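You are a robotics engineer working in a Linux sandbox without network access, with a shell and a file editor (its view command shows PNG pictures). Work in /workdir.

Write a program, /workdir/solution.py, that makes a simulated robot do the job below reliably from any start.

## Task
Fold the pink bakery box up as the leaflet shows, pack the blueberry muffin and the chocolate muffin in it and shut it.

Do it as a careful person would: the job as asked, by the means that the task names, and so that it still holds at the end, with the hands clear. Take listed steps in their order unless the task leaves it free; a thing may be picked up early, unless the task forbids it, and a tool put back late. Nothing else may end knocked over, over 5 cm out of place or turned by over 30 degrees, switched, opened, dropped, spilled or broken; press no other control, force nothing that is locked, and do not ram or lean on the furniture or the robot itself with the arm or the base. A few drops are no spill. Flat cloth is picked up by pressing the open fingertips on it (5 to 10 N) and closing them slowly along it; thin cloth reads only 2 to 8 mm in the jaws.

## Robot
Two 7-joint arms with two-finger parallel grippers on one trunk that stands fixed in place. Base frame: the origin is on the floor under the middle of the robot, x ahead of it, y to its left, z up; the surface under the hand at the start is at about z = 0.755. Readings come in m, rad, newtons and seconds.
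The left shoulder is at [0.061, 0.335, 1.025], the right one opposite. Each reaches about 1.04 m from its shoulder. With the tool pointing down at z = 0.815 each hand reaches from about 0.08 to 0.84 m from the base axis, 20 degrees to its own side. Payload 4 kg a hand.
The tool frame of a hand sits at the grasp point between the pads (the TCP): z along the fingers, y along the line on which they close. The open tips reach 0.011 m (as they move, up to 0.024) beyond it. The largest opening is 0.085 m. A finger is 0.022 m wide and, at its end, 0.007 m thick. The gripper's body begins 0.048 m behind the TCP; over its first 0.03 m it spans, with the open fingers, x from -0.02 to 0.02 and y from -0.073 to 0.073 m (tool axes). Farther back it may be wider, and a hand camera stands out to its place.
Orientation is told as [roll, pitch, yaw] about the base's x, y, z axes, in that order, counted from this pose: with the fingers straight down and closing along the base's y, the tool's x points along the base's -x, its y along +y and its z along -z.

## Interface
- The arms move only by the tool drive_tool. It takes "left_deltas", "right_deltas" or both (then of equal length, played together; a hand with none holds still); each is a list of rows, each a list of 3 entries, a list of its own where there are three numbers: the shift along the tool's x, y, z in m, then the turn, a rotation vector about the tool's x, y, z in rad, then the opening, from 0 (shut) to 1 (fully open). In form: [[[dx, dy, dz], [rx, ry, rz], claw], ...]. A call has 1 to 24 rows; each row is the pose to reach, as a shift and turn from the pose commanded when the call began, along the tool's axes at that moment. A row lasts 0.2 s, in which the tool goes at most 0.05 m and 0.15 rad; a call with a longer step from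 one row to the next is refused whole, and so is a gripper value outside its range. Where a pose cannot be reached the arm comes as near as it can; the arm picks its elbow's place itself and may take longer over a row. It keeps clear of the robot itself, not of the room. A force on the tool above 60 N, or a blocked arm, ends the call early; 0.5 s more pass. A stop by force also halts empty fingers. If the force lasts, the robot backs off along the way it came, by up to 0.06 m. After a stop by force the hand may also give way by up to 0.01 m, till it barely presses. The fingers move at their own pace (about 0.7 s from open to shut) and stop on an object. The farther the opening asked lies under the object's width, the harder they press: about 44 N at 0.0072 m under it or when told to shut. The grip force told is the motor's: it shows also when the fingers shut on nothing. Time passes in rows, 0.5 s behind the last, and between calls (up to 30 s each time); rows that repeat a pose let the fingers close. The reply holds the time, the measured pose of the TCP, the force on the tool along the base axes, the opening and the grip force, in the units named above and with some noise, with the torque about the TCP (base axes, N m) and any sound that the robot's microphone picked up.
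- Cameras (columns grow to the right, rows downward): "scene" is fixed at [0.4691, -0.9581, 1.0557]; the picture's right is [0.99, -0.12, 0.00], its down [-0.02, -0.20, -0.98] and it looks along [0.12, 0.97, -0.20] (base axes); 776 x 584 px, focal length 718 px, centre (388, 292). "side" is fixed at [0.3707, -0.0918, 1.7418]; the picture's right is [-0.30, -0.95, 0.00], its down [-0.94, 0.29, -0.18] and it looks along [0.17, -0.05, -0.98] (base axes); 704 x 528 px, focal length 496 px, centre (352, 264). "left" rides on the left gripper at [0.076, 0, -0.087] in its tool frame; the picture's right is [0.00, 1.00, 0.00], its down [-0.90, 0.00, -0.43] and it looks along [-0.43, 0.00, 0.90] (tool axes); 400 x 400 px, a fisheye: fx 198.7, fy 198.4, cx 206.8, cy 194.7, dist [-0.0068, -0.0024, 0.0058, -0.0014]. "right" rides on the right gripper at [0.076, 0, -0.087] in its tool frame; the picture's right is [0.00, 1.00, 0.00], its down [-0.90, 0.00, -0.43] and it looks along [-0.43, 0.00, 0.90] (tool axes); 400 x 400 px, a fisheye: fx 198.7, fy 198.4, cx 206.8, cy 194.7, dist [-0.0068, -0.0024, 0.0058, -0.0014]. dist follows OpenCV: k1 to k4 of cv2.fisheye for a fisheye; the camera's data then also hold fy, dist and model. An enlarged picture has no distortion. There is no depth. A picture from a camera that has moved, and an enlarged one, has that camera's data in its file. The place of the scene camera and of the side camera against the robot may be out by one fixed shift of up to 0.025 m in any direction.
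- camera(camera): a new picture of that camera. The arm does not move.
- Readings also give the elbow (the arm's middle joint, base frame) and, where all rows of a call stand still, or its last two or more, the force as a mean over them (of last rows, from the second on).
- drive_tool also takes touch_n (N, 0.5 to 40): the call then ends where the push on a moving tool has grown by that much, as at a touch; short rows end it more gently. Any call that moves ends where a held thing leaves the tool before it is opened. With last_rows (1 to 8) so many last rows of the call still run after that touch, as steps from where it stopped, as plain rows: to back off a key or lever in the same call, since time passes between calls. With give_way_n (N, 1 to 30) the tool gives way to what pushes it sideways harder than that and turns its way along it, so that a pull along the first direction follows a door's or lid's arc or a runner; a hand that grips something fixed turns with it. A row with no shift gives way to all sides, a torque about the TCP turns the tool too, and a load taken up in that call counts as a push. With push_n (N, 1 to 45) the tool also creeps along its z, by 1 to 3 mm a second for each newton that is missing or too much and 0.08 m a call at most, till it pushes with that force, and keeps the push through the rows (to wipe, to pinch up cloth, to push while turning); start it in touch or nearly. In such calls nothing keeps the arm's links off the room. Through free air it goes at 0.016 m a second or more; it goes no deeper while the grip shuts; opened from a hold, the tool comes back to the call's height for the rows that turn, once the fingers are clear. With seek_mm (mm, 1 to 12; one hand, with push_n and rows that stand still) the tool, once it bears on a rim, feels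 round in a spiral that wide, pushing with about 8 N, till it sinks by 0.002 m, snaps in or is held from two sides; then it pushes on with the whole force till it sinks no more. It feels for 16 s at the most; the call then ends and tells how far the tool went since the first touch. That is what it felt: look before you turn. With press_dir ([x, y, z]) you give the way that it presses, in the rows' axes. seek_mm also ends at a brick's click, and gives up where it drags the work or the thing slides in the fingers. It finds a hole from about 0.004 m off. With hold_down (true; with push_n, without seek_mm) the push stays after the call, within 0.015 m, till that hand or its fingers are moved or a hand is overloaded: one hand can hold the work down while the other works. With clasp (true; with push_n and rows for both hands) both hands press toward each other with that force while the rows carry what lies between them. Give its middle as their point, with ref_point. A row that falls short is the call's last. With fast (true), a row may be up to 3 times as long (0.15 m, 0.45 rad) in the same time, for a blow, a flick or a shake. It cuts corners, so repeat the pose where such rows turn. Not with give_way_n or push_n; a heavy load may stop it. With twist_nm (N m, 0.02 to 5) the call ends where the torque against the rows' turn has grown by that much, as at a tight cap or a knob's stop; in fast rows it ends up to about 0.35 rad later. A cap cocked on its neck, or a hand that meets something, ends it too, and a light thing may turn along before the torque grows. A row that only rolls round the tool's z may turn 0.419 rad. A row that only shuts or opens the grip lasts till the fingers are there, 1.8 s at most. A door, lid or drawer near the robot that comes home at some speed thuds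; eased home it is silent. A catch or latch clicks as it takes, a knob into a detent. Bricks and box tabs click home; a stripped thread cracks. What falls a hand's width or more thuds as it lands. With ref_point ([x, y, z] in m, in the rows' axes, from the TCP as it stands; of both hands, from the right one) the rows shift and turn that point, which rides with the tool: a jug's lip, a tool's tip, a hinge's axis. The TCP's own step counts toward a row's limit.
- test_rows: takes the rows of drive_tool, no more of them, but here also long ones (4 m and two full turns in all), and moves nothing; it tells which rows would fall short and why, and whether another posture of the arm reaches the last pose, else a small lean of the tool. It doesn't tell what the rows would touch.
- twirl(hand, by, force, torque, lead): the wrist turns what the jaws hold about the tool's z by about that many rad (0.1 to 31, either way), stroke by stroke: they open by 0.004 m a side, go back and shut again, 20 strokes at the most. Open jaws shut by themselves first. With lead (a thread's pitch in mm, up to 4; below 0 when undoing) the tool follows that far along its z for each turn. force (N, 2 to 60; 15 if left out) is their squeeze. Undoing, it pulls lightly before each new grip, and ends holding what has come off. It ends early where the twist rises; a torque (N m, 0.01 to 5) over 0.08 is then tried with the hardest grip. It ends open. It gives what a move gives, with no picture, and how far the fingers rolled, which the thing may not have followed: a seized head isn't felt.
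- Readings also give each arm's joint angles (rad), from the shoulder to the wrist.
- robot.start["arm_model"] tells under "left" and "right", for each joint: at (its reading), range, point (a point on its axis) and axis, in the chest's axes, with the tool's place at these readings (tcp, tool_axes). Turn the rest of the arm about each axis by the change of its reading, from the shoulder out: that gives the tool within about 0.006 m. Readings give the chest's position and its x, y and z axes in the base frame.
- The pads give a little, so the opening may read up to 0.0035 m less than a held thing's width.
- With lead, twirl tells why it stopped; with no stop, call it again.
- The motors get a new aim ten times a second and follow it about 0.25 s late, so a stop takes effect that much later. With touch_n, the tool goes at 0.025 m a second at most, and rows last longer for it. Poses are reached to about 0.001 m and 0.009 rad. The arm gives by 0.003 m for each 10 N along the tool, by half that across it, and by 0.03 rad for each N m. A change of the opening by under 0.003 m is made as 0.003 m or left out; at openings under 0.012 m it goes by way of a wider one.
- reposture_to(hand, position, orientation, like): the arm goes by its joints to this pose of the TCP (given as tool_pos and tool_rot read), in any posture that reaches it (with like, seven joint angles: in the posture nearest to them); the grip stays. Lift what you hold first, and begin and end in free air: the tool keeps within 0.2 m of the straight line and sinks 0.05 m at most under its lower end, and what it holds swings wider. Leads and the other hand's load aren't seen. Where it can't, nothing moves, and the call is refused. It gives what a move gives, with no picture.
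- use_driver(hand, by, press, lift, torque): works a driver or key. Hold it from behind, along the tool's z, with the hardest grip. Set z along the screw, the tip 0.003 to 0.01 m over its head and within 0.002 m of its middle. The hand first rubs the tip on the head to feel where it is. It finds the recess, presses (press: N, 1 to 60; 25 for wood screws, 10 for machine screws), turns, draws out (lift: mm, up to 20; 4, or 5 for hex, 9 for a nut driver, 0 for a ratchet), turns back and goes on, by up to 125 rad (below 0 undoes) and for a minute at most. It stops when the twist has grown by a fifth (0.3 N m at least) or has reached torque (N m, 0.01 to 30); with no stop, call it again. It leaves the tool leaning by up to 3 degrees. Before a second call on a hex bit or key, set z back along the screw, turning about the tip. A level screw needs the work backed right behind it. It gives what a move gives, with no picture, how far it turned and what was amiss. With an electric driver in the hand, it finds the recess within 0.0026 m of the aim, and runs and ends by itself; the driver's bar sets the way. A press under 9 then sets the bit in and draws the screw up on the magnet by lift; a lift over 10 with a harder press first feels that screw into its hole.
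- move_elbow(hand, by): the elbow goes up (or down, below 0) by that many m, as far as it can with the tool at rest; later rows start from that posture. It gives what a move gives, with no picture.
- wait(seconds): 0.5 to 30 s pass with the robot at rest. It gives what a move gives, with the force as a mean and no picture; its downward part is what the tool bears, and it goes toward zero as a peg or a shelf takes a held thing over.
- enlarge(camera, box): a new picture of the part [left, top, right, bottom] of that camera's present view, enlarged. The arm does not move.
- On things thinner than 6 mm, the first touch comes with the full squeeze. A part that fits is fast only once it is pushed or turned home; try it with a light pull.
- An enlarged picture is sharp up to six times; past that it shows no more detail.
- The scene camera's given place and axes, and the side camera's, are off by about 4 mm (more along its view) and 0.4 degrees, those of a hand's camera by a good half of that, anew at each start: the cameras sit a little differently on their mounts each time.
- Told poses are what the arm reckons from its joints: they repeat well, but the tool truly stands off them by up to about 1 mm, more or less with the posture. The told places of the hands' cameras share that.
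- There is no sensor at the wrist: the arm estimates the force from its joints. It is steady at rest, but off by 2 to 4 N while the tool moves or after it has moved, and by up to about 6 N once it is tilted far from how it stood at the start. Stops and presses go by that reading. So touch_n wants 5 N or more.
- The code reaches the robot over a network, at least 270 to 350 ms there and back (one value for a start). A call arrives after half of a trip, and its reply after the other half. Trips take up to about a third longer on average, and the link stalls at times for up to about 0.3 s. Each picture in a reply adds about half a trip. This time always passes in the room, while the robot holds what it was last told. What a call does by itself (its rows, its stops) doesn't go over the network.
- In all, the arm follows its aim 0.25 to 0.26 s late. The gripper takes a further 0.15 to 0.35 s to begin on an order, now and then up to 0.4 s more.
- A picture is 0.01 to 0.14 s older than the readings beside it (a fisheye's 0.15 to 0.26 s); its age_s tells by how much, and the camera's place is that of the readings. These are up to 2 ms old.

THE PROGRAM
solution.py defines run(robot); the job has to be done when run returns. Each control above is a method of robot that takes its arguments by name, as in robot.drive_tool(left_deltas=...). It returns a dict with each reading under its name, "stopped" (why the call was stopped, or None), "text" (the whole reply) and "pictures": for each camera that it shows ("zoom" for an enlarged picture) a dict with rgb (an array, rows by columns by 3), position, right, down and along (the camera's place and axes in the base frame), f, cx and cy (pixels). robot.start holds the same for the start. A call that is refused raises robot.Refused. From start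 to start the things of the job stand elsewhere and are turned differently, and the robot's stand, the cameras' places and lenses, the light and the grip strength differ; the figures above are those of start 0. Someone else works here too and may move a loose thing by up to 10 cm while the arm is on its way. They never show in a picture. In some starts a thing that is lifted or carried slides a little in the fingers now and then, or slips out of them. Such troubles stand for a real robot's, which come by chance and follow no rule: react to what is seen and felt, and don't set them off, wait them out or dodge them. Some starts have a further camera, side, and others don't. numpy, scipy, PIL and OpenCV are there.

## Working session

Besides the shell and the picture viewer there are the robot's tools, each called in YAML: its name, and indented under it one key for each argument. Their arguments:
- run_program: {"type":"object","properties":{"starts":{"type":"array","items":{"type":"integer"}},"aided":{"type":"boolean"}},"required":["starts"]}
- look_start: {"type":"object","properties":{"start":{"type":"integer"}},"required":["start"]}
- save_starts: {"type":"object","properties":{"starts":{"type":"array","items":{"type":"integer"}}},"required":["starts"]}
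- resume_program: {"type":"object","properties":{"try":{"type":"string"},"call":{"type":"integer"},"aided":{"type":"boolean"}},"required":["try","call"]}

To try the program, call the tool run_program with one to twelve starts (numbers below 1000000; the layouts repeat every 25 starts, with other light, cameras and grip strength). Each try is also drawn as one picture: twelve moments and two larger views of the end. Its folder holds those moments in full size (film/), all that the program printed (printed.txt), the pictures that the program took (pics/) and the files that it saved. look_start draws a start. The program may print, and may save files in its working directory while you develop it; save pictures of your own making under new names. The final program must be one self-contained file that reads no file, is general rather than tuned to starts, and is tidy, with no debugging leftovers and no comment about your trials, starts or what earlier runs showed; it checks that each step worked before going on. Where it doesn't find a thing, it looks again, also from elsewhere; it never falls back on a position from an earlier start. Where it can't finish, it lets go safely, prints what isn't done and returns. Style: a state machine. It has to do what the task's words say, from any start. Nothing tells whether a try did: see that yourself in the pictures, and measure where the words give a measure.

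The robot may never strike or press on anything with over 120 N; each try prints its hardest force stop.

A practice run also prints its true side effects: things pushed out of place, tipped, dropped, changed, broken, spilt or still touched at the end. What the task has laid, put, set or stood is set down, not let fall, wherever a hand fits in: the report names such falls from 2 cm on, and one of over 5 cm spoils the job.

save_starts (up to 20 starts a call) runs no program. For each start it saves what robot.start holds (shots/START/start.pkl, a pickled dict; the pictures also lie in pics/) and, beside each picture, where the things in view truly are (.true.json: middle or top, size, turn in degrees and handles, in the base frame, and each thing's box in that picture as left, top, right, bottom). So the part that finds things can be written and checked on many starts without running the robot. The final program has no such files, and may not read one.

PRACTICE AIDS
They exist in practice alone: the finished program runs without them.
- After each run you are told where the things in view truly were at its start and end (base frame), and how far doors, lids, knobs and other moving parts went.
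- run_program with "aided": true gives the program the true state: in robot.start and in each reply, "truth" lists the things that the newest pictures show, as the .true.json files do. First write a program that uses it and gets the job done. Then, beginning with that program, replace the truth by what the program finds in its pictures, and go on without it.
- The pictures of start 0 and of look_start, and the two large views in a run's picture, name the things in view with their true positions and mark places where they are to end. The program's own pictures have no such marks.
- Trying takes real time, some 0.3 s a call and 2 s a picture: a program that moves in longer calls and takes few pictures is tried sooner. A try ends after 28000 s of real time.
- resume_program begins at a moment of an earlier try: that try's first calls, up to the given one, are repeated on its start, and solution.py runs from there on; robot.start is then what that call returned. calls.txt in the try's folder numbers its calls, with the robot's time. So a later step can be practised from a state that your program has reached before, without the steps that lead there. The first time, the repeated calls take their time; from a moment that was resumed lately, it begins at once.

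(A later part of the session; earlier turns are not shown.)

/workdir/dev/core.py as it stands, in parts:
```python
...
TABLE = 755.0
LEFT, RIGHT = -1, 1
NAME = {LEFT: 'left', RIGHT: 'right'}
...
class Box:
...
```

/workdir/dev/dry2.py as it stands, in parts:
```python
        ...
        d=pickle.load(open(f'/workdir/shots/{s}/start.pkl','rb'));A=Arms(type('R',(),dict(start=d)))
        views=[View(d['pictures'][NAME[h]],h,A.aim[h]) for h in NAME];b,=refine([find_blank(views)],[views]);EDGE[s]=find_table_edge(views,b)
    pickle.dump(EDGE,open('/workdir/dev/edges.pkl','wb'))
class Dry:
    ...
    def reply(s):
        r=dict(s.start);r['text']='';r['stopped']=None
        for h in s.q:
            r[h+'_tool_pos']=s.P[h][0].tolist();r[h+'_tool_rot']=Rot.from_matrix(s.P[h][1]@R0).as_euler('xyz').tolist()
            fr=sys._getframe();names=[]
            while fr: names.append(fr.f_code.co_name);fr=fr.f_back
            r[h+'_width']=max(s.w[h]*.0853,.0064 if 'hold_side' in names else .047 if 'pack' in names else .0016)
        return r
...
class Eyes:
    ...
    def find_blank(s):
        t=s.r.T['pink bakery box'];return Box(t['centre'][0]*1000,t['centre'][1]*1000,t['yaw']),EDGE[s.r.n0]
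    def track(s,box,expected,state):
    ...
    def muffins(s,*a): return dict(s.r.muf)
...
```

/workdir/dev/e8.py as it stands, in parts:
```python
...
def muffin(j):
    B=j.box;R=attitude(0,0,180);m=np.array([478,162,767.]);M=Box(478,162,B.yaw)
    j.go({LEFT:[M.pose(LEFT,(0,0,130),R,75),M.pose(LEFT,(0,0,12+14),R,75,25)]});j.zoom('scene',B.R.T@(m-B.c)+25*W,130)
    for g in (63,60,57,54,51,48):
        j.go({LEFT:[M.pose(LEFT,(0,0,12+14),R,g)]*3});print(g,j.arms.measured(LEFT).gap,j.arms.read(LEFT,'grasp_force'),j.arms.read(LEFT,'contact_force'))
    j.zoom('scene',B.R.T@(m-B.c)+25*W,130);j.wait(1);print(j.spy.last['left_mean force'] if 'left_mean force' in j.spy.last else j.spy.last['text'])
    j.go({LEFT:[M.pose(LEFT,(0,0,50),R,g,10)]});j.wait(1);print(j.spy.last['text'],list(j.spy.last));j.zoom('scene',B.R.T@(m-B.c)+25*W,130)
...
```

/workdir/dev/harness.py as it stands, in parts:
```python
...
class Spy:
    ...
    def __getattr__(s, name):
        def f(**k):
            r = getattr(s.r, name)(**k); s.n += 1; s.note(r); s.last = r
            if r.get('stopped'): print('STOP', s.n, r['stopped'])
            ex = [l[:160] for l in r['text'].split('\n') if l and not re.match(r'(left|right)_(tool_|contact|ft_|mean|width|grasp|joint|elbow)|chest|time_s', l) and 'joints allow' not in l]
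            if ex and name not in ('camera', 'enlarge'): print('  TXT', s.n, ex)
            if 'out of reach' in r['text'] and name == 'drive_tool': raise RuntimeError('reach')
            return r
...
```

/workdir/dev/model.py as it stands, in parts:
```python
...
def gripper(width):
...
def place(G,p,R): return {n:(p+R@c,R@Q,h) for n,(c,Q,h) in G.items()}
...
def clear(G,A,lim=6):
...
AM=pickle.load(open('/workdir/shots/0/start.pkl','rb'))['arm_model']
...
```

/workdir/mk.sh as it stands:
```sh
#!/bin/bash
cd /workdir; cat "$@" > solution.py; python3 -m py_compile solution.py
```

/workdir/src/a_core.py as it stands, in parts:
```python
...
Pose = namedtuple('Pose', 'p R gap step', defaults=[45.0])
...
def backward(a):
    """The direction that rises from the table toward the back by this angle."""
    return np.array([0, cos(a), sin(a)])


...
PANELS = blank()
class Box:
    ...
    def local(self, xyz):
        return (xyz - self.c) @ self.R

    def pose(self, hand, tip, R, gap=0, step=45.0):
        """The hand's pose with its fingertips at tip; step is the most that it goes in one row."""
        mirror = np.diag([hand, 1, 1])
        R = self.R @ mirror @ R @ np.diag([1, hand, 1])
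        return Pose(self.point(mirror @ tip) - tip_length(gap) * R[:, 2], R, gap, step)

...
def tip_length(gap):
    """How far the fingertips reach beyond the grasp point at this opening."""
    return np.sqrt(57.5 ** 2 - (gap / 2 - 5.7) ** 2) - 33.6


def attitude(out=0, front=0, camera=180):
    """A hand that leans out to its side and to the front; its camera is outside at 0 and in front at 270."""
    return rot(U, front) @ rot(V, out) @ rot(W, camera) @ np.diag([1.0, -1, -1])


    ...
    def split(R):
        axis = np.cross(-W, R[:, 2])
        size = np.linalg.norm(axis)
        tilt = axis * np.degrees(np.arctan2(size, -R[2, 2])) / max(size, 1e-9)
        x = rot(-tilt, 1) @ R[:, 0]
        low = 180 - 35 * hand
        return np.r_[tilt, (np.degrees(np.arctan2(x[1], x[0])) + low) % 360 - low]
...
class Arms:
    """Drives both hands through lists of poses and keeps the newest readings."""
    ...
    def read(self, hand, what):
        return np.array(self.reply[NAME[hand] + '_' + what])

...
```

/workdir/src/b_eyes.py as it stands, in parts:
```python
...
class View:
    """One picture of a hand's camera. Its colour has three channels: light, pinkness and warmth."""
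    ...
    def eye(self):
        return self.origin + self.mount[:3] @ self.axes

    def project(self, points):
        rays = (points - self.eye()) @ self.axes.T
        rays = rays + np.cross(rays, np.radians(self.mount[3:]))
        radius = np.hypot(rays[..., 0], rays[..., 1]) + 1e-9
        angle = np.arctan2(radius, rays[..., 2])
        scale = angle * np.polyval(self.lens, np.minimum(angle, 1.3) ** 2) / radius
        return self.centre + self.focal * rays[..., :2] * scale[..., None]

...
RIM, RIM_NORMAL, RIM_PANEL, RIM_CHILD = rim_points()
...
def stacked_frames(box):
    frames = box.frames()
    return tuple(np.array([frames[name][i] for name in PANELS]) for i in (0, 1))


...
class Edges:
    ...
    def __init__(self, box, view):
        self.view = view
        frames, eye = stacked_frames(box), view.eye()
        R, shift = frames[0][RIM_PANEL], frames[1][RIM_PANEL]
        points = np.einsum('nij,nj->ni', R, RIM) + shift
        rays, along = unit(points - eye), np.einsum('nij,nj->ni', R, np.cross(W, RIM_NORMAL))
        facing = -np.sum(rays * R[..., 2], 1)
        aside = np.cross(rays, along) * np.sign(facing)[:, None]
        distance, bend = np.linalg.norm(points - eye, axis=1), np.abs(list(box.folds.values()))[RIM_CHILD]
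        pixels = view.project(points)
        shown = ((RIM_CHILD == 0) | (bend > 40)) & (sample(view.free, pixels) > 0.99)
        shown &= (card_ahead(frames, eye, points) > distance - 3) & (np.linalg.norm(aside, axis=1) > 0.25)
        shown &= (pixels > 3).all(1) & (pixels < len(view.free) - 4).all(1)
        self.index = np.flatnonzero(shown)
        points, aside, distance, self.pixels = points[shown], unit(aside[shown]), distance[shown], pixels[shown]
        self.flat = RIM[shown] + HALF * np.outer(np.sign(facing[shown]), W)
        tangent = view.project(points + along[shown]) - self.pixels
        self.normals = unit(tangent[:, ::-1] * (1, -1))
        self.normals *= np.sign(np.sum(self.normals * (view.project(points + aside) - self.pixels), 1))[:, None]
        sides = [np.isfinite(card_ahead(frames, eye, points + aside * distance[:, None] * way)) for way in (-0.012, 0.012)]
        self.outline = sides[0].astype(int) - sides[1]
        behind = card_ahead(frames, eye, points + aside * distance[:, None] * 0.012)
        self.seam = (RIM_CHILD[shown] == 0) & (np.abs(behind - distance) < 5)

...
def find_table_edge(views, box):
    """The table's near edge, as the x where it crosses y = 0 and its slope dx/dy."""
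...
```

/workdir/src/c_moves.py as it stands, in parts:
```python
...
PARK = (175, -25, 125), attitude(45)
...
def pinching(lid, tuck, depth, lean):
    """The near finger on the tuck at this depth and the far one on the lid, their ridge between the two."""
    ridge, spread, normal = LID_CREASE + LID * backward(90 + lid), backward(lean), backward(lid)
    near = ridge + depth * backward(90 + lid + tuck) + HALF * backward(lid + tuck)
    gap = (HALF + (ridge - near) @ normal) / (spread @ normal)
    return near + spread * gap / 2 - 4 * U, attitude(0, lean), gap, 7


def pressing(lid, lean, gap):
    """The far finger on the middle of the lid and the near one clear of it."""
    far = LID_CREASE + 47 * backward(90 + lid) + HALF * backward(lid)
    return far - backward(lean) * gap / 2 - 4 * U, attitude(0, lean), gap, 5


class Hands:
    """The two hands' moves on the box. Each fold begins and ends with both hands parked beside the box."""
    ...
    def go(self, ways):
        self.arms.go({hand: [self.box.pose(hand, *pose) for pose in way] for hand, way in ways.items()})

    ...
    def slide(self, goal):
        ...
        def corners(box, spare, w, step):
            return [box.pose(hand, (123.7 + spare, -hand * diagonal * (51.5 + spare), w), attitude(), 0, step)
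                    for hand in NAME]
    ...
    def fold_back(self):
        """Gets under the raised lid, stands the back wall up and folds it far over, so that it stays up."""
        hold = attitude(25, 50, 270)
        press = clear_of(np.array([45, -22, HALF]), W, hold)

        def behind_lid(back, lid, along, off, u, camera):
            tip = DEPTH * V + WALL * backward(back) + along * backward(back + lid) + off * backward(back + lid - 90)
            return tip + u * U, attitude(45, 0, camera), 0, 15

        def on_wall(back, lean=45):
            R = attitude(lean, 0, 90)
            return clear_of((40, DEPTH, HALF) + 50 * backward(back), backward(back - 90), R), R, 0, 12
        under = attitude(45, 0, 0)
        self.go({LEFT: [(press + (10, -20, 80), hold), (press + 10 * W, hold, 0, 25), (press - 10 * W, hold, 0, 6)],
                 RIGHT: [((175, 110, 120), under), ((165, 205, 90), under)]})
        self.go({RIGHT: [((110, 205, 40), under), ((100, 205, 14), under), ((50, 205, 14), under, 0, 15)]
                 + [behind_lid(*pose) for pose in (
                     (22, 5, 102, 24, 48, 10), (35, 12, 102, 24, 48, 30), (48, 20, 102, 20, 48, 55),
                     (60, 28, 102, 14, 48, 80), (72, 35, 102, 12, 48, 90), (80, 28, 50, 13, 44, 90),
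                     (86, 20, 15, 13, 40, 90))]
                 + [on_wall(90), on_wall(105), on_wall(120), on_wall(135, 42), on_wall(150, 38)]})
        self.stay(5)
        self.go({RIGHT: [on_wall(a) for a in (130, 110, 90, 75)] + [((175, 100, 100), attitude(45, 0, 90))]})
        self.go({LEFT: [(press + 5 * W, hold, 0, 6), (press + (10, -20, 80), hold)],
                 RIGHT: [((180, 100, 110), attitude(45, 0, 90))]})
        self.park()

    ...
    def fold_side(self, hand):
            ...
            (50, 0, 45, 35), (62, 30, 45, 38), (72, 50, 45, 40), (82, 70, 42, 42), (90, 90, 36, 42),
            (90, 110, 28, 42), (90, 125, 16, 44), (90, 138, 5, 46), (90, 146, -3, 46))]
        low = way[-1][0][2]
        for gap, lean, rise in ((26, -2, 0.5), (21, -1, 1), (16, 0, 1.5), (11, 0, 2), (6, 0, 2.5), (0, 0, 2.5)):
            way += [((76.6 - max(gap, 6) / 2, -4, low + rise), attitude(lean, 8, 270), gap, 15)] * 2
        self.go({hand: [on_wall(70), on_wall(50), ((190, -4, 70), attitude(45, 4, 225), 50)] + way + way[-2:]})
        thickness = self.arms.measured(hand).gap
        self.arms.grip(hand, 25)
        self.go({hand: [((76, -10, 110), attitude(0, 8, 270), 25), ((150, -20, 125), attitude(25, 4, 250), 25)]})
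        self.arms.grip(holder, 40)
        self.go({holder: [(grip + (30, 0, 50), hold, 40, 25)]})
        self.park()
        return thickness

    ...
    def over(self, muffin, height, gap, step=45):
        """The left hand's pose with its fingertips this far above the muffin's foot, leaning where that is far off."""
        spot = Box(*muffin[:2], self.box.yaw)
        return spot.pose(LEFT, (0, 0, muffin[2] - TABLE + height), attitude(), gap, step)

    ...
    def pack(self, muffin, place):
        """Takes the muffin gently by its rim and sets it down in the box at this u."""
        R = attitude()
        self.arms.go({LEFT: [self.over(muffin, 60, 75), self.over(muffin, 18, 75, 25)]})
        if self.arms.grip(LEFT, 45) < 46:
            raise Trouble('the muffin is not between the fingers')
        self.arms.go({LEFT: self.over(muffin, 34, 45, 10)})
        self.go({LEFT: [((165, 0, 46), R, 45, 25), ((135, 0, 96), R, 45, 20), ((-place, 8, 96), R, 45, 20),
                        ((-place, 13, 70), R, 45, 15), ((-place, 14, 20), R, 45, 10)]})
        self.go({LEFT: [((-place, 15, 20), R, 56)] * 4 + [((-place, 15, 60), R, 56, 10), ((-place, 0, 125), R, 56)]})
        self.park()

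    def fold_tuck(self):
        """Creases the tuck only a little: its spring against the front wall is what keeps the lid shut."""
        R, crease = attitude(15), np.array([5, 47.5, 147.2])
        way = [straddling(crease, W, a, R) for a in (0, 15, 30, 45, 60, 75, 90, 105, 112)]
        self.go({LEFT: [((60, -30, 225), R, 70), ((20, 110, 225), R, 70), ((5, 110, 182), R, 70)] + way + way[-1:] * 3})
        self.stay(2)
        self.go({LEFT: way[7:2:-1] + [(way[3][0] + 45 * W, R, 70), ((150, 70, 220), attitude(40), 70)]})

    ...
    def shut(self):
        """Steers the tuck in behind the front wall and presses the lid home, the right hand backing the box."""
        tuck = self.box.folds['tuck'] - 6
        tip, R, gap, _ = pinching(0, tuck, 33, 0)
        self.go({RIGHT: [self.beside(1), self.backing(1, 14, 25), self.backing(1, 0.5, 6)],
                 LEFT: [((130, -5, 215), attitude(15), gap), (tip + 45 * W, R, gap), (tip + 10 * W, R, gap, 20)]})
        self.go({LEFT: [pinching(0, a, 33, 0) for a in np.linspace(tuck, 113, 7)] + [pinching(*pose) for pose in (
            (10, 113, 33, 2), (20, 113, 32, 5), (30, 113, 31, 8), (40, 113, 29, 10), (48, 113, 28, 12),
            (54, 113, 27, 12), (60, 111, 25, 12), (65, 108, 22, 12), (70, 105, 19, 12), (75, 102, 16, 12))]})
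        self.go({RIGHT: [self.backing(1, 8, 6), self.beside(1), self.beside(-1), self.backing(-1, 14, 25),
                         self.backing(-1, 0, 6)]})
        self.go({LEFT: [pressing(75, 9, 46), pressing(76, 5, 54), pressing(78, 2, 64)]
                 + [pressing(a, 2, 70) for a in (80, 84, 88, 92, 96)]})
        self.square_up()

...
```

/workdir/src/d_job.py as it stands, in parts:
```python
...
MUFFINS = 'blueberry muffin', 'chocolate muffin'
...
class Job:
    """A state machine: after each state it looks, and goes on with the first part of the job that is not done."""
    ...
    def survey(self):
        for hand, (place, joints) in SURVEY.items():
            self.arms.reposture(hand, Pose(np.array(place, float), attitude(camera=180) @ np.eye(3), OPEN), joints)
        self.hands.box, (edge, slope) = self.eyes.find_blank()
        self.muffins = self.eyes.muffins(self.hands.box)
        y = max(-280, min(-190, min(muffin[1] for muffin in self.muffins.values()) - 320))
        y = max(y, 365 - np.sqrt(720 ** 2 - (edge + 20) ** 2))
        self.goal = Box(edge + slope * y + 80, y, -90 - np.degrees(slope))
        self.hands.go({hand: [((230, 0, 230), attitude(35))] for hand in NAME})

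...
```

```bash
cd /workdir; python - <<'E'
s=open('src/c_moves.py').read()
s=s.replace("return near + spread * gap / 2 - 4 * U, attitude(0, lean), gap, 7","return near + spread * gap / 2 + 2.3 * W, attitude(12, lean), gap, 7")
s=s.replace("return far - backward(lean) * gap / 2 - 4 * U, attitude(0, lean), gap, 5","return far - backward(lean) * gap / 2 + 2.3 * W, attitude(12, lean), gap, 5")
s=s.replace('''leaning where that is far off."""
        spot = Box(*muffin[:2], self.box.yaw)
        return spot.pose(LEFT, (0, 0, muffin[2] - TABLE + height), attitude(), gap, step)''','''leaning toward its shoulder."""
        spot = Box(*muffin[:2], np.degrees(np.arctan2(muffin[1] - 335, muffin[0] - 60)))
        return spot.pose(LEFT, (0, 0, muffin[2] - TABLE + height), attitude(12), gap, step)''')
s=s.replace('''        R = attitude()
        self.arms.go({LEFT: [self.over''','''        R = attitude(12)
        self.arms.go({LEFT: [self.over''')
s=s.replace("LEFT: [((130, -5, 215), attitude(15), gap), (tip + 45 * W, R, gap),","LEFT: [((130, -5, 200), attitude(25), gap), (tip + 43 * W, attitude(20), gap),")
open('src/c_moves.py','w').write(s)
s=open('src/d_job.py').read()
s=s.replace("attitude(camera=180) @ np.eye(3)","attitude()")
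s=s.replace("y = max(-280, min(-190, min(muffin[1] for muffin in self.muffins.values()) - 320))","y = min(-190, min(muffin[1] for muffin in self.muffins.values()) - 330)")
s=s.replace("y = max(y, 365 - np.sqrt(720 ** 2 - (edge + 20) ** 2))","y = max(y, 300 - np.sqrt(715 ** 2 - (edge + 20) ** 2))")
s=s.replace("self.hands.go({hand: [((230, 0, 230), attitude(35))] for hand in NAME})","spot = Box(self.hands.box.x - 30, self.hands.box.y, -90)\n        self.arms.go({hand: spot.pose(hand, (230, 0, 200), attitude(35)) for hand in NAME})")
open('src/d_job.py','w').write(s)
E
python dev/dry2.py; python dev/dry2.py 22 7 13
```

```text
0 goal 459 -294 calls 111 t 412 None {'far left': (-49, (('fold_far_flaps',), 16)), 'muffin': (21, (('fold_side', -1), 49, 1)), 'far right': (23, (('fold_back',), 1))}
1 goal 410 -190 calls 111 t 414 None {}
2 goal 461 -265 calls 111 t 414 None {'far left': (-32, (('fold_far_flaps',), 16))}
3 goal 456 -228 calls 111 t 411 None {'far left': (-5, (('fold_far_flaps',), 16))}
4 goal 414 -233 calls 111 t 413 None {'far left': (21, (('fold_far_flaps',), 16)), 'muffin': (23, (('fold_side', -1), 49, 1))}
5 goal 462 -190 calls 111 t 413 None {'far left': (14, (('fold_far_flaps',), 16))}
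6 goal 458 -190 calls 111 t 414 None {'far left': (17, (('fold_far_flaps',), 16))}
7 goal 558 -214 calls 111 t 413 None {'far left': (-69, (('fold_far_flaps',), 16)), 'muffin': (23, (('fold_ears', -1), 25, 1)), 'far right': (-29, (('fold_back',), 1))}
8 goal 412 -190 calls 111 t 413 None {}
9 goal 462 -190 calls 111 t 414 None {'far left': (15, (('fold_far_flaps',), 16)), 'muffin': (28, (('fold_ears', -1), 25, 1))}
10 goal 412 -190 calls 111 t 413 None {'muffin': (30, (('fold_side', -1), 49, 1))}
11 goal 410 -190 calls 111 t 411 None {}
12 goal 412 -190 calls 111 t 413 None {}
13 goal 409 -300 calls 111 t 411 None {'far left': (-23, (('fold_far_flaps',), 16)), 'muffin': (25, (('fold_ears', -1), 25, 1))}
14 goal 410 -196 calls 111 t 413 None {}
15 goal 461 -190 calls 111 t 415 None {'far left': (15, (('fold_far_flaps',), 16))}
16 goal 410 -190 calls 111 t 413 None {'muffin': (25, (('fold_side', -1), 49, 1))}
17 goal 412 -249 calls 111 t 412 None {'far left': (12, (('fold_far_flaps',), 16))}
18 goal 414 -190 calls 111 t 413 None {}
19 goal 460 -208 calls 111 t 411 None {'far left': (6, (('fold_far_flaps',), 16)), 'muffin': (30, (('fold_ears', -1), 25, 1))}
20 goal 414 -190 calls 111 t 411 None {}
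21 goal 460 -227 calls 111 t 411 None {'far left': (-7, (('fold_far_flaps',), 16)), 'muffin': (24, (('fold_ears', -1), 25, 1))}
22 goal 412 -190 calls 111 t 411 None {}
23 goal 463 -190 calls 111 t 414 None {'far left': (14, (('fold_far_flaps',), 16))}
24 goal 413 -245 calls 111 t 411 None {'far left': (14, (('fold_far_flaps',), 16)), 'muffin': (29, (('fold_ears', -1), 25, 1))}
22 goal 412 -190 calls 111 t 411 None {'ik left': (-280, (('fold_ears', -1), 22, 7)), 'gap fold_side': (21, (42, 9, ('cam', 'vision')))}
7 goal 558 -214 calls 111 t 413 None {'far left': (-69, (('fold_far_flaps',), 16)), 'ik left': (-244, (('fold_far_flaps',), 89, 18)), 'muffin': (23, (('fold_ears', -1), 25, 1)), 'far right': (-29, (('fold_back',), 1)), 'ik right': (-237, (('fold_back',), 11, 1)), 'gap fold_side': (21, (42, 9, ('cam', 'vision')))}
13 goal 409 -300 calls 111 t 411 None {'far left': (-23, (('fold_far_flaps',), 16)), 'ik left': (-201, (('fold_ears', -1), 27, 6)), 'muffin': (25, (('fold_ears', -1), 25, 1)), 'gap fold_side': (21, (42, 9, ('cam', 'vision')))}
```

```bash
cd /workdir; python - <<'E'
s=open('src/c_moves.py').read()
s=s.replace("R, crease = attitude(15), np.array([5, 47.5, 147.2])","R, crease = attitude(32), np.array([5, 47.5, 147.2])")
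s=s.replace("[((60, -30, 225), R, 70), ((20, 110, 225), R, 70), ((5, 110, 182), R, 70)]","[((120, -30, 170), R, 70), ((110, 110, 215), attitude(40), 70), ((30, 110, 200), R, 70), ((5, 110, 182), R, 70)]".replace("((120, -30, 170), R, 70), ((110, 110, 215), attitude(40), 70)","((150, -25, 170), attitude(45), 70), ((150, 110, 200), attitude(45), 70)"))
s=s.replace("[(way[3][0] + 45 * W, R, 70), ((150, 70, 220), attitude(40), 70)]","[(way[3][0] + (25, 0, 35), R, 70), ((150, 60, 200), attitude(45), 70)]")
s=s.replace("under = attitude(45, 0, 0)","under, nearer = attitude(45, 0, 0), attitude(42, 12, 0)")
s=s.replace("RIGHT: [((175, 110, 120), under), ((165, 205, 90), under)]})","RIGHT: [((175, 110, 120), under), ((145, 205, 80), nearer)]})")
s=s.replace("[((110, 205, 40), under), ((100, 205, 14), under),","[((110, 205, 40), nearer), ((95, 205, 14), attitude(45, 6, 0)),")
s=s.replace("[((76, -10, 110), attitude(0, 8, 270), 25),","[((76, -8, 75), attitude(2, 8, 270), 25), ((82, -10, 110), attitude(10, 8, 270), 25),")
open('src/c_moves.py','w').write(s)
E
python dev/dry2.py | grep -v "{}"; python dev/dry2.py 22
cat > dev/des2.py <<'E'
import sys;sys.path.insert(0,'/workdir/dev')
import model as M
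for f in ('a_core','c_moves'): exec(open(f'/workdir/src/{f}.py').read())
np.set_printoptions(precision=0,suppress=True,linewidth=200)
B0=Box(0,0,0);B0.c[2]=0
def G(P): return M.place(M.gripper(P.gap),P.p,P.R)
class FA:
    """prints clearances of all rows of a move against a fixed box state"""
    def __init__(s,A,lim=4,hands=(LEFT,RIGHT)):
        s.A=A;s.aim={h:B0.pose(h,*PARK) for h in NAME};s.lim=lim;s.hands=hands;s.w=1.6
    rows=Arms.rows;grip=Arms.grip
    def go(s,ways):
        R=s.rows({h:w if isinstance(w,list) else [w] for h,w in ways.items()});print('--')
        for h,way in R.items():
            for P in way:
                c=M.clear(G(P),s.A,s.lim) if h in s.hands else None
                if c: print(NAME[h],P.p+tip_length(P.gap)*P.R[:,2],round(P.gap),c)
            s.aim[h]=way[-1]
    def measured(s,h): return s.aim[h]._replace(gap=6.4 if sys._getframe(2).f_code.co_name=='hold_side' else 47 if sys._getframe(2).f_code.co_name=='pack' else 1.6)
    def call(s,*a,**k): pass
SIDES=dict(fw=90,bw=90,rfe=90,lfe=90,rbe=90,lbe=90,row=90,low=90,rwt=84,lwt=84,riw=96,liw=96)
def H(A,folds=None,**k):
    h=Hands(FA(A,**k));h.box=Box(0,0,0,folds);h.box.c[2]=0;return h
E
python - <<'E'
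exec(open('/workdir/dev/des2.py').read())
h=H({**SIDES,'bw':86,'l':4});h.arms.aim[LEFT]=B0.pose(LEFT,(73.4,-50,105),attitude(0,25,270),25);h.fold_tuck()
print('PACK');h=H({**SIDES,'bw':64,'l':3});TABLE=0
h.over=lambda m,hh,g,step=45:B0.pose(LEFT,(300,0,hh+12),attitude(12),g,step)
h.pack(None,29);h.pack(None,-29)
E
```

```text
0 goal 459 -294 calls 110 t 412 None {'far left': (-13, (('shut',), 17)), 'muffin': (21, (('fold_side', -1), 49, 1))}
2 goal 461 -265 calls 110 t 414 None {'far left': (7, (('shut',), 17))}
4 goal 414 -233 calls 110 t 412 None {'muffin': (23, (('fold_side', -1), 49, 1))}
7 goal 558 -214 calls 110 t 412 None {'far left': (-21, (('shut',), 17)), 'muffin': (23, (('fold_ears', -1), 25, 1)), 'far right': (8, (('fold_back',), 6))}
9 goal 462 -190 calls 110 t 414 None {'muffin': (28, (('fold_ears', -1), 25, 1))}
10 goal 412 -190 calls 110 t 412 None {'muffin': (30, (('fold_side', -1), 49, 1))}
13 goal 409 -300 calls 110 t 410 None {'far left': (9, (('shut',), 17)), 'muffin': (25, (('fold_ears', -1), 25, 1))}
16 goal 410 -190 calls 110 t 412 None {'muffin': (25, (('fold_side', -1), 49, 1))}
19 goal 460 -208 calls 110 t 410 None {'muffin': (30, (('fold_ears', -1), 25, 1))}
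21 goal 460 -227 calls 110 t 411 None {'muffin': (24, (('fold_ears', -1), 25, 1))}
24 goal 413 -245 calls 110 t 410 None {'muffin': (29, (('fold_ears', -1), 25, 1))}
22 goal 412 -190 calls 110 t 411 None {'ik left': (-280, (('fold_ears', -1), 22, 7)), 'gap fold_side': (21, (42, 9, ('cam', 'vision')))}
--
left [ -5. 110. 182.] 70 {'tf': (2.9, 'hull+')}
left [ -5.  97. 181.] 70 {'tf': (-4.8, 'hull+')}
left [ -5.  87. 184.] 70 {'tf': (-3.8, 'pad+')}
left [ -5.  48. 154.] 70 {'tf': (-1.7, 'palm')}
left [ -5.  39. 145.] 52 {'tf': (-6.0, 'palm-')}
left [ -5.  36. 140.] 44 {'tf': (-8.2, 'palm-')}
left [ -5.  36. 140.] 44 {'tf': (-8.2, 'palm-')}
left [ -5.  36. 140.] 44 {'tf': (-8.2, 'palm-')}
left [ -5.  36. 140.] 44 {'tf': (-8.2, 'palm-')}
--
left [ -5.  39. 145.] 52 {'tf': (-6.0, 'palm-')}
left [ -5.  48. 154.] 70 {'tf': (-1.7, 'palm')}
PACK
--
--
--
--
left [29. 14. 20.] 45 {'fw': (1.4, 'fol2+'), 'bw': (3.8, 'fol-'), 'l': (2.5, 'fol2-')}
--
left [29. 15. 20.] 56 {'fw': (-1.6, 'cpl+'), 'bw': (-1.7, 'fol-'), 'l': (-2.5, 'fol2-')}
left [29. 15. 20.] 56 {'fw': (-1.6, 'cpl+'), 'bw': (-1.7, 'fol-'), 'l': (-2.5, 'fol2-')}
left [29. 15. 20.] 56 {'fw': (-1.6, 'cpl+'), 'bw': (-1.7, 'fol-'), 'l': (-2.5, 'fol2-')}
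left [29. 15. 20.] 56 {'fw': (-1.6, 'cpl+'), 'bw': (-1.7, 'fol-'), 'l': (-2.5, 'fol2-')}
left [29. 15. 30.] 56 {'fw': (3.8, 'hull+'), 'bw': (2.4, 'fol-'), 'l': (0.7, 'fol2-')}
--
--
--
--
--
left [-29.  14.  20.] 45 {'fw': (1.4, 'fol2+'), 'bw': (3.9, 'fol-'), 'l': (2.5, 'fol2-')}
--
left [-29.  15.  20.] 56 {'fw': (-1.9, 'fol2+'), 'bw': (-1.7, 'fol-'), 'l': (-2.5, 'fol2-')}
left [-29.  15.  20.] 56 {'fw': (-1.9, 'fol2+'), 'bw': (-1.7, 'fol-'), 'l': (-2.5, 'fol2-')}
left [-29.  15.  20.] 56 {'fw': (-1.9, 'fol2+'), 'bw': (-1.7, 'fol-'), 'l': (-2.5, 'fol2-')}
left [-29.  15.  20.] 56 {'fw': (-1.9, 'fol2+'), 'bw': (-1.7, 'fol-'), 'l': (-2.5, 'fol2-')}
left [-29.  15.  30.] 56 {'fw': (3.8, 'hull+'), 'bw': (2.4, 'fol-'), 'l': (0.8, 'fol2-')}
--
```

```bash
cd /workdir; sed -i 's/+ 2.3 \* W, attitude(12, lean)/+ 3.4 * W, attitude(18, lean)/; s/(tip + 43 \* W, attitude(20), gap)/(tip + 40 * W, attitude(24), gap)/; s/((130, -5, 200), attitude(25), gap)/((130, -5, 200), attitude(30), gap)/' src/c_moves.py
cat > dev/aided.py <<'E'

import pickle, sys, time
np.set_printoptions(precision=1, suppress=True, linewidth=200)
RESUME = None
def short(n):
    return n.replace('pink bakery box ', '').replace('wall top', 'top').replace(' wall', '').replace('lid wing', 'wing').replace('tuck flap', 'tuck')
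def ab(n): return ''.join(w[0] for w in n.split()) if ' ' in n else n[:2]
class Spy:
    def __init__(s, robot):
        s.r = robot; s.start = robot.start; s.n = 0; s.T = {}; s.fresh = {}; s.Refused = robot.Refused; s.note(robot.start)
    def note(s, r):
        for t in r.get('truth') or []: s.T[short(t['name'])] = s.fresh[short(t['name'])] = t
    def __getattr__(s, name):
        def f(**k):
            r = getattr(s.r, name)(**k); s.n += 1; s.note(r)
            if r.get('stopped'): print('STOP', s.n, r['stopped'][:200])
            ex = [l[:200] for l in r['text'].split('\n') if l and not re.match(r'(left|right)_(tool_|contact|ft_|mean|width|grasp|joint|elbow)|chest|time_s', l) and 'joints allow' not in l]
            if ex and name not in ('camera', 'enlarge'): print('  TXT', s.n, ex)
            return r
        return f
class Eyes:
    def __init__(s, arms): s.arms = arms; s.spy = arms.robot; s.k = 0
    def shoot(s, tag, box=None, expected=None, hands=NAME, zoom=True):
        s.spy.fresh = {}; d = dict(tag=tag, expected=expected, prior=box and (box.x, box.y, box.yaw, dict(box.folds)), pics={}, zoom={}, poses={})
        for h in hands:
            d['pics'][h] = p = s.arms.call('camera', camera=NAME[h])['pictures'][NAME[h]]; d['poses'][h] = tuple(s.arms.measured(h))
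            if box and zoom:
                R, sh = stacked_frames(box); px = View(p, h, s.arms.measured(h)).project(np.einsum('nij,nj->ni', R[RIM_PANEL], RIM) + sh[RIM_PANEL])
                c = (px.min(0) + px.max(0)) / 2; r = np.ptp(px, axis=0).max() / 2 + 12
                d['zoom'][h] = s.arms.call('enlarge', camera=NAME[h], box=[int(x) for x in np.clip([*c - r, *c + r], 0, 400)])['pictures']['zoom']
        if len(hands) > 1:
            c = 'side' if 'side' in s.cams else 'scene'; s.arms.call('camera', camera=c)
        d['T'] = dict(s.spy.T); d['fresh'] = list(s.spy.fresh); d['all'] = {h: tuple(s.arms.measured(h)) for h in NAME}
        pickle.dump(d, open('look_%03d.pkl' % s.spy.n, 'wb'))
    def box(s):
        t = s.spy.T['pink bakery box']
        return Box(t['centre'][0] * 1000, t['centre'][1] * 1000, t['yaw'], {n: t['now'] for n, t in s.spy.T.items() if 'now' in t})
    def find_blank(s):
        s.cams = list(s.spy.start['pictures']); s.shoot('A'); b = s.box()
        d = pickle.load(open('look_%03d.pkl' % s.spy.n, 'rb'))
        return b, find_table_edge([View(d['pics'][h], h, Pose(*d['poses'][h])) for h in NAME], b)
    def track(s, box, expected, state):
        prior = Box(box.x, box.y, box.yaw, {**box.folds, **{k: v for k, v in expected.items() if k in PANELS}})
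        s.shoot(state, prior, expected); b = s.box()
        print(f"[{s.spy.n}] t={s.arms.reply['time_s']:.0f}", *state, (b.x, b.y, b.yaw), box.local(b.c)[:2], ' '.join(f'{ab(n)}={a:.0f}' for n, a in b.folds.items() if abs(a - box.folds[n]) > 1.5))
        return b
    def muffins(s, box, tag=None):
        if tag: s.shoot(tag, hands=[LEFT])
        m = {n: np.array(s.spy.T[n]['centre']) * 1000 - [0, 0, 20] for n in MUFFINS}
        new = {n: (*np.round(box.local(p) if p[1] < box.y + 100 else p), s.spy.T[n].get('tilt')) for n, p in m.items() if np.linalg.norm(p - getattr(s, 'm', {}).get(n, 0)) > 3}
        if new: print('   ', {n[:4]: [int(x) for x in v] for n, v in new.items()})
        s.m = m; return m
class DevJob(Job):
    def next_state(s):
        st = Job.next_state(s); b = s.hands.box
        pickle.dump(dict(aim={h: tuple(p) for h, p in s.arms.aim.items()}, box=(b.x, b.y, b.yaw, b.folds), goal=(s.goal.x, s.goal.y, s.goal.yaw), muffins=s.muffins, T=s.arms.robot.T, cams=s.eyes.cams), open('ck_%d.pkl' % s.arms.robot.n, 'wb'))
        return st
    def survey(s):
        if not RESUME: return Job.survey(s)
        d = pickle.load(open('/workdir/runs/%s/ck_%d.pkl' % RESUME, 'rb'))
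        s.arms.aim = {h: Pose(*p) for h, p in d['aim'].items()}; s.hands.box = Box(*d['box']); s.goal = Box(*d['goal']); s.muffins = d['muffins']
        s.arms.robot.T = d['T']; s.eyes.cams = d['cams']; s.arms.robot.n = RESUME[1]
def run(robot):
    j = DevJob(Spy(robot))
    try: j.run()
    except Trouble as t:
        print('TROUBLE', j.arms.robot.n, t); j.eyes.track(j.hands.box, {}, ('trouble',))
E
python dev/dry2.py | grep "far"; ./mk.sh src/a_core.py src/b_eyes.py src/c_moves.py src/d_job.py dev/aided.py
```

```text
0 goal 459 -294 calls 110 t 412 None {'far left': (-4, (('pack', 'chocolate muffin'), 9)), 'muffin': (21, (('fold_side', -1), 49, 1))}
2 goal 461 -265 calls 110 t 414 None {'far left': (18, (('pack', 'blueberry muffin'), 9))}
7 goal 558 -214 calls 110 t 412 None {'far left': (-6, (('fold_far_flaps',), 21)), 'muffin': (23, (('fold_ears', -1), 25, 1)), 'far right': (8, (('fold_back',), 6))}
13 goal 409 -300 calls 110 t 410 None {'far left': (17, (('pack', 'blueberry muffin'), 9)), 'muffin': (25, (('fold_ears', -1), 25, 1))}
```

run_program:
  starts: [22,7]
  aided: true

```text
start 22: the program ran to its end; ended at 120 s after 60 calls; force stops 0; side effects: none; picture: runs/039_start22/film.png
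truly, at the start (base frame, m): pink bakery box middle [0.506, -0.135, 0.756], turned -91.0 degrees; blueberry muffin middle [0.478, 0.162, 0.787], turned 84.0 degrees; pink bakery box inside top [0.51, -0.135, 0.757], turned -91.0 degrees; chocolate muffin middle [0.577, 0.152, 0.787], turned 124.0 degrees; muffin board middle [0.528, 0.157, 0.761], turned -96.0 degrees; pink bakery box right outer wall middle [0.505, -0.242, 0.756], turned to -0.0 degrees (shut 90.0, open 0.0); pink bakery box right wall top middle [0.504, -0.275, 0.756], turned to -0.0 degrees (shut 90.0, open 0.0); pink bakery box right front ear middle [0.432, -0.226, 0.756], turned to -0.0 degrees (shut 90.0, open 0.0); pink bakery box right inner wall middle [0.504, -0.308, 0.756], turned to -0.0 degrees (shut 90.0, open 0.0); pink bakery box right back ear middle [0.577, -0.228, 0.756], turned to 0.0 degrees (shut 90.0, open 0.0); pink bakery box front wall middle [0.432, -0.134, 0.756], turned to 0.0 degrees (shut 90.0, open 0.0); pink bakery box left inner wall middle [0.508, 0.038, 0.756], turned to -0.0 degrees (shut 90.0, open 0.0); pink bakery box back wall middle [0.58, -0.136, 0.756], turned to -0.0 degrees (shut 90.0, open 0.0); pink bakery box right lid wing middle [0.653, -0.227, 0.756], turned to 0.0 degrees (shut 90.0, open 0.0); pink bakery box left wall top middle [0.507, 0.005, 0.756], turned to -0.0 degrees (shut 90.0, open 0.0); pink bakery box lid middle [0.654, -0.137, 0.756], turned to -0.0 degrees (shut 90.0, open 0.0)
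truly, at the end (base frame, m): pink bakery box middle [0.419, -0.191, 0.756], turned -92.0 degrees; blueberry muffin middle [0.478, 0.162, 0.787], turned 84.0 degrees; pink bakery box inside top [0.423, -0.191, 0.757], turned -92.0 degrees; chocolate muffin middle [0.577, 0.152, 0.787], turned 124.0 degrees; pink bakery box right lid wing middle [0.472, -0.283, 0.859], turned to 1.5 degrees (shut 90.0, open 0.0); pink bakery box left lid wing middle [0.479, -0.103, 0.859], turned to 0.0 degrees (shut 90.0, open 0.0); pink bakery box right inner wall middle [0.413, -0.364, 0.756], turned to -0.0 degrees (shut 90.0, open 0.0); pink bakery box right front ear middle [0.358, -0.279, 0.783], turned to -25.7 degrees (shut 90.0, open 0.0); pink bakery box right wall top middle [0.414, -0.331, 0.756], turned to 0.2 degrees (shut 90.0, open 0.0); pink bakery box left inner wall middle [0.425, -0.018, 0.756], turned to -0.0 degrees (shut 90.0, open 0.0); pink bakery box right back ear middle [0.464, -0.285, 0.785], turned to -0.7 degrees (shut 90.0, open 0.0); pink bakery box left front ear middle [0.365, -0.099, 0.783], turned to -25.7 degrees (shut 90.0, open 0.0); pink bakery box left wall top middle [0.424, -0.051, 0.756], turned to 0.0 degrees (shut 90.0, open 0.0); pink bakery box right outer wall middle [0.416, -0.298, 0.756], turned to 0.0 degrees (shut 90.0, open 0.0); pink bakery box left outer wall middle [0.423, -0.084, 0.756], turned to 0.0 degrees (shut 90.0, open 0.0); pink bakery box left back ear middle [0.471, -0.1, 0.785], turned to -0.7 degrees (shut 90.0, open 0.0)
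truly, parts that move: pink bakery box right outer wall turns from 90 (shut) to 0 (open) degrees: -0 at the start, -0 to 0.5 on the way, 0 at the end; pink bakery box right wall top turns from 90 (shut) to 0 (open) degrees: -0 at the start, -0 to 0.2 on the way, 0.2 at the end; pink bakery box right front ear turns from 90 (shut) to 0 (open) degrees: -0 at the start, -50.6 to -0 on the way, -25.7 at the end; pink bakery box right inner wall turns from 90 (shut) to 0 (open) degrees: -0 at the start, -0 to -0 on the way, -0 at the end; pink bakery box right back ear turns from 90 (shut) to 0 (open) degrees: 0 at the start, -9.5 to 0.1 on the way, -0.7 at the end; pink bakery box front wall turns from 90 (shut) to 0 (open) degrees: 0 at the start, 0 to 155.6 on the way, 77.7 at the end; pink bakery box left inner wall turns from 90 (shut) to 0 (open) degrees: -0 at the start, -0 to -0 on the way, -0 at the end; pink bakery box back wall turns from 90 (shut) to 0 (open) degrees: -0 at the start, -0 to 142.6 on the way, 81.1 at the end
    {'blue': [478, 162, 767, 0], 'choc': [577, 152, 767, 0]}
[11] t=8 survey (506.0, -135.0, -91.0) [0. 0.] 
[19] t=20 place (417.0, -191.0, -89.0) [1.1 5.3] 
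[30] t=45 lift_lid (423.0, -191.0, -89.0) [0.1 6. ] ba=30
[43] t=82 fold_back (416.0, -193.0, -89.0) [ 1.9 -7. ] ba=81 li=4
[54] t=112 fold_front (419.0, -191.0, -92.0) [-1.9  3. ] fr=78 lfe=-26 rfe=-26
  TXT 55 ['left hand out of reach, approached as far as the arm can: row 2 (row 2: joint 7 at its end (1 is at the shoulder); short by 0.003 m and 0.14 rad)']
TROUBLE 55 a hand fell short
[60] t=118 trouble (419.0, -191.0, -92.0) [0. 0.]

start 7: the program ran to its end; ended at 67 s after 38 calls; force stops 0; side effects: muffin box is still touched; muffin box right dust is still touched; picture: runs/039_start7/film.png
truly, at the start (base frame, m): pink bakery box middle [0.645, -0.171, 0.756], turned -67.0 degrees; blueberry muffin middle [0.643, 0.113, 0.787], turned 103.0 degrees; pink bakery box inside top [0.649, -0.169, 0.757], turned -67.0 degrees; chocolate muffin middle [0.74, 0.135, 0.787], turned 143.0 degrees; muffin board middle [0.692, 0.124, 0.761], turned -77.0 degrees; pink bakery box left inner wall middle [0.578, -0.011, 0.756], turned to -0.0 degrees (shut 90.0, open 0.0); pink bakery box left wall top middle [0.591, -0.041, 0.756], turned to -0.0 degrees (shut 90.0, open 0.0); pink bakery box left outer wall middle [0.604, -0.072, 0.756], turned to -0.0 degrees (shut 90.0, open 0.0); pink bakery box front wall middle [0.577, -0.199, 0.756], turned to 0.0 degrees (shut 90.0, open 0.0); pink bakery box left front ear middle [0.543, -0.114, 0.756], turned to -0.0 degrees (shut 90.0, open 0.0); pink bakery box left back ear middle [0.677, -0.058, 0.756], turned to 0.0 degrees (shut 90.0, open 0.0); pink bakery box right front ear middle [0.614, -0.284, 0.756], turned to -0.0 degrees (shut 90.0, open 0.0); pink bakery box left lid wing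 middle [0.747, -0.031, 0.756], turned to 0.0 degrees (shut 90.0, open 0.0); pink bakery box right outer wall middle [0.686, -0.27, 0.756], turned to -0.0 degrees (shut 90.0, open 0.0)
truly, at the end (base frame, m): pink bakery box middle [0.569, -0.211, 0.756], turned -89.0 degrees; blueberry muffin middle [0.643, 0.113, 0.787], turned 103.0 degrees; pink bakery box inside top [0.573, -0.211, 0.757], turned -89.0 degrees; chocolate muffin middle [0.74, 0.135, 0.787], turned 143.0 degrees; pink bakery box left front ear middle [0.495, -0.121, 0.757], turned to 0.0 degrees (shut 90.0, open 0.0); pink bakery box left outer wall middle [0.567, -0.104, 0.756], turned to 0.3 degrees (shut 90.0, open 0.0); pink bakery box front wall middle [0.495, -0.213, 0.757], turned to 1.2 degrees (shut 90.0, open 0.0); pink bakery box right lid wing middle [0.706, -0.298, 0.806], turned to 0.3 degrees (shut 90.0, open 0.0); pink bakery box left wall top middle [0.566, -0.071, 0.756], turned to 0.0 degrees (shut 90.0, open 0.0); pink bakery box tuck flap middle [0.766, -0.207, 0.84], turned to -0.0 degrees (shut 90.0, open 0.0); pink bakery box lid middle [0.704, -0.208, 0.806], turned to -0.1 degrees (shut 90.0, open 0.0); pink bakery box left back ear middle [0.636, -0.118, 0.77], turned to 0.0 degrees (shut 90.0, open 0.0); pink bakery box back wall middle [0.64, -0.21, 0.771], turned to 28.8 degrees (shut 90.0, open 0.0); pink bakery box left inner wall middle [0.565, -0.038, 0.757], turned to -0.0 degrees (shut 90.0, open 0.0); pink bakery box right back ear middle [0.64, -0.302, 0.77], turned to 0.1 degrees (shut 90.0, open 0.0); pink bakery box right front ear middle [0.498, -0.305, 0.757], turned to 0.3 degrees (shut 90.0, open 0.0)
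truly, parts that move: pink bakery box left inner wall turns from 90 (shut) to 0 (open) degrees: -0 at the start, -0 to -0 on the way, -0 at the end; pink bakery box left wall top turns from 90 (shut) to 0 (open) degrees: -0 at the start, -0 to -0 on the way, 0 at the end; pink bakery box left outer wall turns from 90 (shut) to 0 (open) degrees: -0 at the start, -0 to 0.5 on the way, 0.3 at the end; pink bakery box front wall turns from 90 (shut) to 0 (open) degrees: 0 at the start, 0 to 5.2 on the way, 1.2 at the end; pink bakery box left front ear turns from 90 (shut) to 0 (open) degrees: -0 at the start, -0 to -0 on the way, 0 at the end; pink bakery box left back ear turns from 90 (shut) to 0 (open) degrees: 0 at the start, 0 to 0 on the way, 0 at the end; pink bakery box right front ear turns from 90 (shut) to 0 (open) degrees: -0 at the start, -0 to 0.3 on the way, 0.3 at the end; pink bakery box left lid wing turns from 90 (shut) to 0 (open) degrees: 0 at the start, 0 to 0 on the way, 0 at the end
    {'blue': [643, 113, 767, 0], 'choc': [740, 135, 767, 0]}
[11] t=9 survey (645.0, -171.0, -67.0) [0. 0.] 
[19] t=24 place (567.0, -211.0, -88.0) [-0.1  5.7] 
[30] t=50 lift_lid (575.0, -210.0, -89.0) [-0.7  8. ] ba=31
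  TXT 33 ['right hand out of reach, approached as far as the arm can: row 7 (row 7: joint 4 at its end (1 is at the shoulder); short by 0.011 m and 0.035 rad)']
TROUBLE 33 a hand fell short
[38] t=64 trouble (569.0, -211.0, -89.0) [ 0.9 -6. ] ba=29
```

```bash
cd /workdir; ls -l --time-style=full-iso runs/039_start22/*.pkl runs/039_start7/*.pkl | awk '{print $7,$9}' | sort | head -40; python - <<'E'
import sys;sys.path.insert(0,'dev')
import model as M,numpy as np,pickle
np.set_printoptions(precision=2,suppress=True,linewidth=200)
for h in ('left','right'): print(np.array(M.AM[h]['range']).T); print(np.array(M.AM[h]['point']))
d=pickle.load(open('runs/039_start22/look_019.pkl','rb'))
for h in (-1,1): print({k:(v.shape if k=='rgb' else v) for k,v in d['zoom'][h].items()})
print({k:(v.shape if k=='rgb' else v) for k,v in d['pics'][h].items()})
E
head -c 1500 runs/039_start22/calls.txt
```

```text
06:41:46.980204795 runs/039_start22/look_005.pkl
06:41:47.336974730 runs/039_start7/look_005.pkl
06:41:54.409915249 runs/039_start22/look_011.pkl
06:41:54.411825461 runs/039_start22/ck_11.pkl
06:41:55.771582893 runs/039_start7/look_011.pkl
06:41:55.772989764 runs/039_start7/ck_11.pkl
06:42:13.965920557 runs/039_start22/look_019.pkl
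06:42:13.966825707 runs/039_start22/ck_19.pkl
06:42:23.348031557 runs/039_start7/look_019.pkl
06:42:23.348990198 runs/039_start7/ck_19.pkl
06:42:51.576469898 runs/039_start22/look_030.pkl
06:42:51.577558099 runs/039_start22/ck_30.pkl
06:43:03.582777525 runs/039_start7/look_030.pkl
06:43:03.583989956 runs/039_start7/ck_30.pkl
06:43:23.641618523 runs/039_start7/look_038.pkl
06:43:41.291558327 runs/039_start22/look_043.pkl
06:43:41.292642368 runs/039_start22/ck_43.pkl
06:44:18.413379178 runs/039_start22/look_054.pkl
06:44:18.414971190 runs/039_start22/ck_54.pkl
06:44:24.660862377 runs/039_start22/look_060.pkl
[[-3.05 -2.2  -3.05  0.03 -3.05 -2.04 -3.05]
 [ 3.05  2.2   3.05  2.53  3.05  2.04  3.05]]
[[ 0.06  0.33 -0.13]
 [ 0.06  0.34  0.  ]
 [ 0.14  0.32  0.2 ]
 [ 0.2   0.3   0.39]
 [ 0.36  0.17  0.38]
 [ 0.45  0.11  0.37]
 [ 0.45  0.11  0.2 ]]
[[-3.05 -2.2  -3.05  0.03 -3.05 -2.04 -3.05]
 [ 3.05  2.2   3.05  2.53  3.05  2.04  3.05]]
[[ 0.06 -0.33 -0.13]
 [ 0.06 -0.33  0.  ]
 [ 0.13 -0.29  0.2 ]
 [ 0.19 -0.23  0.39]
 [ 0.37 -0.33  0.34]
 [ 0.46 -0.38  0.32]
 [ 0.46 -0.38  0.15]]
{'position': array([0.38, 0.01, 1.01]), 'right': array([-1.  , -0.01, -0.  ]), 'down': array([-0.01,  0.94, -0.34]), 'along': array([ 0.01, -0.34, -0.94]), 'f': 216.9, 'cx': 304.7, 'cy': 274.6, 'age_s': 0.195, 'rgb': (400, 400, 3)}
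{'position': array([ 0.39, -0.39,  1.01]), 'right': array([1.  , 0.01, 0.  ]), 'down': array([ 0.01, -0.94, -0.33]), 'along': array([-0.  ,  0.33, -0.94]), 'f': 214.7, 'cx': 95.2, 'cy': 275.6, 'age_s': 0.221, 'rgb': (400, 400, 3)}
{'position': array([ 0.39, -0.39,  1.01]), 'right': array([1.  , 0.01, 0.  ]), 'down': array([ 0.01, -0.94, -0.33]), 'along': array([-0.  ,  0.33, -0.94]), 'f': 198.7, 'cx': 206.8, 'cy': 194.7, 'fy': 198.4, 'dist': array([-0.01, -0.  ,  0.01, -0.  ]), 'model': 'fisheye', 'age_s': 0.199, 'rgb': (400, 400, 3)}
1 1.6 s reposture_to
2 3.0 s reposture_to
3 3.3 s camera
4 3.8 s camera
5 4.3 s camera
6 7.9 s drive_tool
7 8.2 s camera
8 8.7 s enlarge
9 9.1 s camera
10 9.6 s enlarge
11 10.0 s camera
12 15.9 s drive_tool
13 18.0 s drive_tool
14 20.1 s drive_tool
15 20.4 s camera
16 20.9 s enlarge
17 21.3 s camera
18 21.8 s enlarge
19 22.3 s camera
20 26.7 s drive_tool
21 31.8 s drive_tool
22 35.6 s wait
23 39.5 s drive_tool
24 41.9 s drive_tool
25 45.1 s drive_tool
26 45.4 s camera
27 45.9 s enlarge
28 46.4 s camera
29 46.8 s enlarge
30 47.3 s camera
31 53.2 s drive_tool
32 55.3 s drive_tool
33 61.0 s drive_tool
34 65.8 s drive_tool
35 71.6 s wait
36 75.6 s drive_tool
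37 78.2 s drive_tool
38 82.2 s drive_tool
39 82.5 s camera
40 83.0 s enlarge
41 83.4 s camera
42 83.9 s enlarge
43 84.3 s camera
44 90.3 s drive_tool
45 95.4 s drive_tool
46 102.2 s wait
47 106.8 s drive_tool
48 109.0 s drive_tool
49 112.3 s drive_tool
50 112.6 s camera
51 113.0 s enlarge
52 113.7 s camera
53 114.1 s enlarge
54 114.6 s camera
55 117.7 s drive_tool
56 118.0 s camera
57 118.5 s enlarge
58 119.0 s camera
59 119.5 s enlarge
60 119.9 s camera
```

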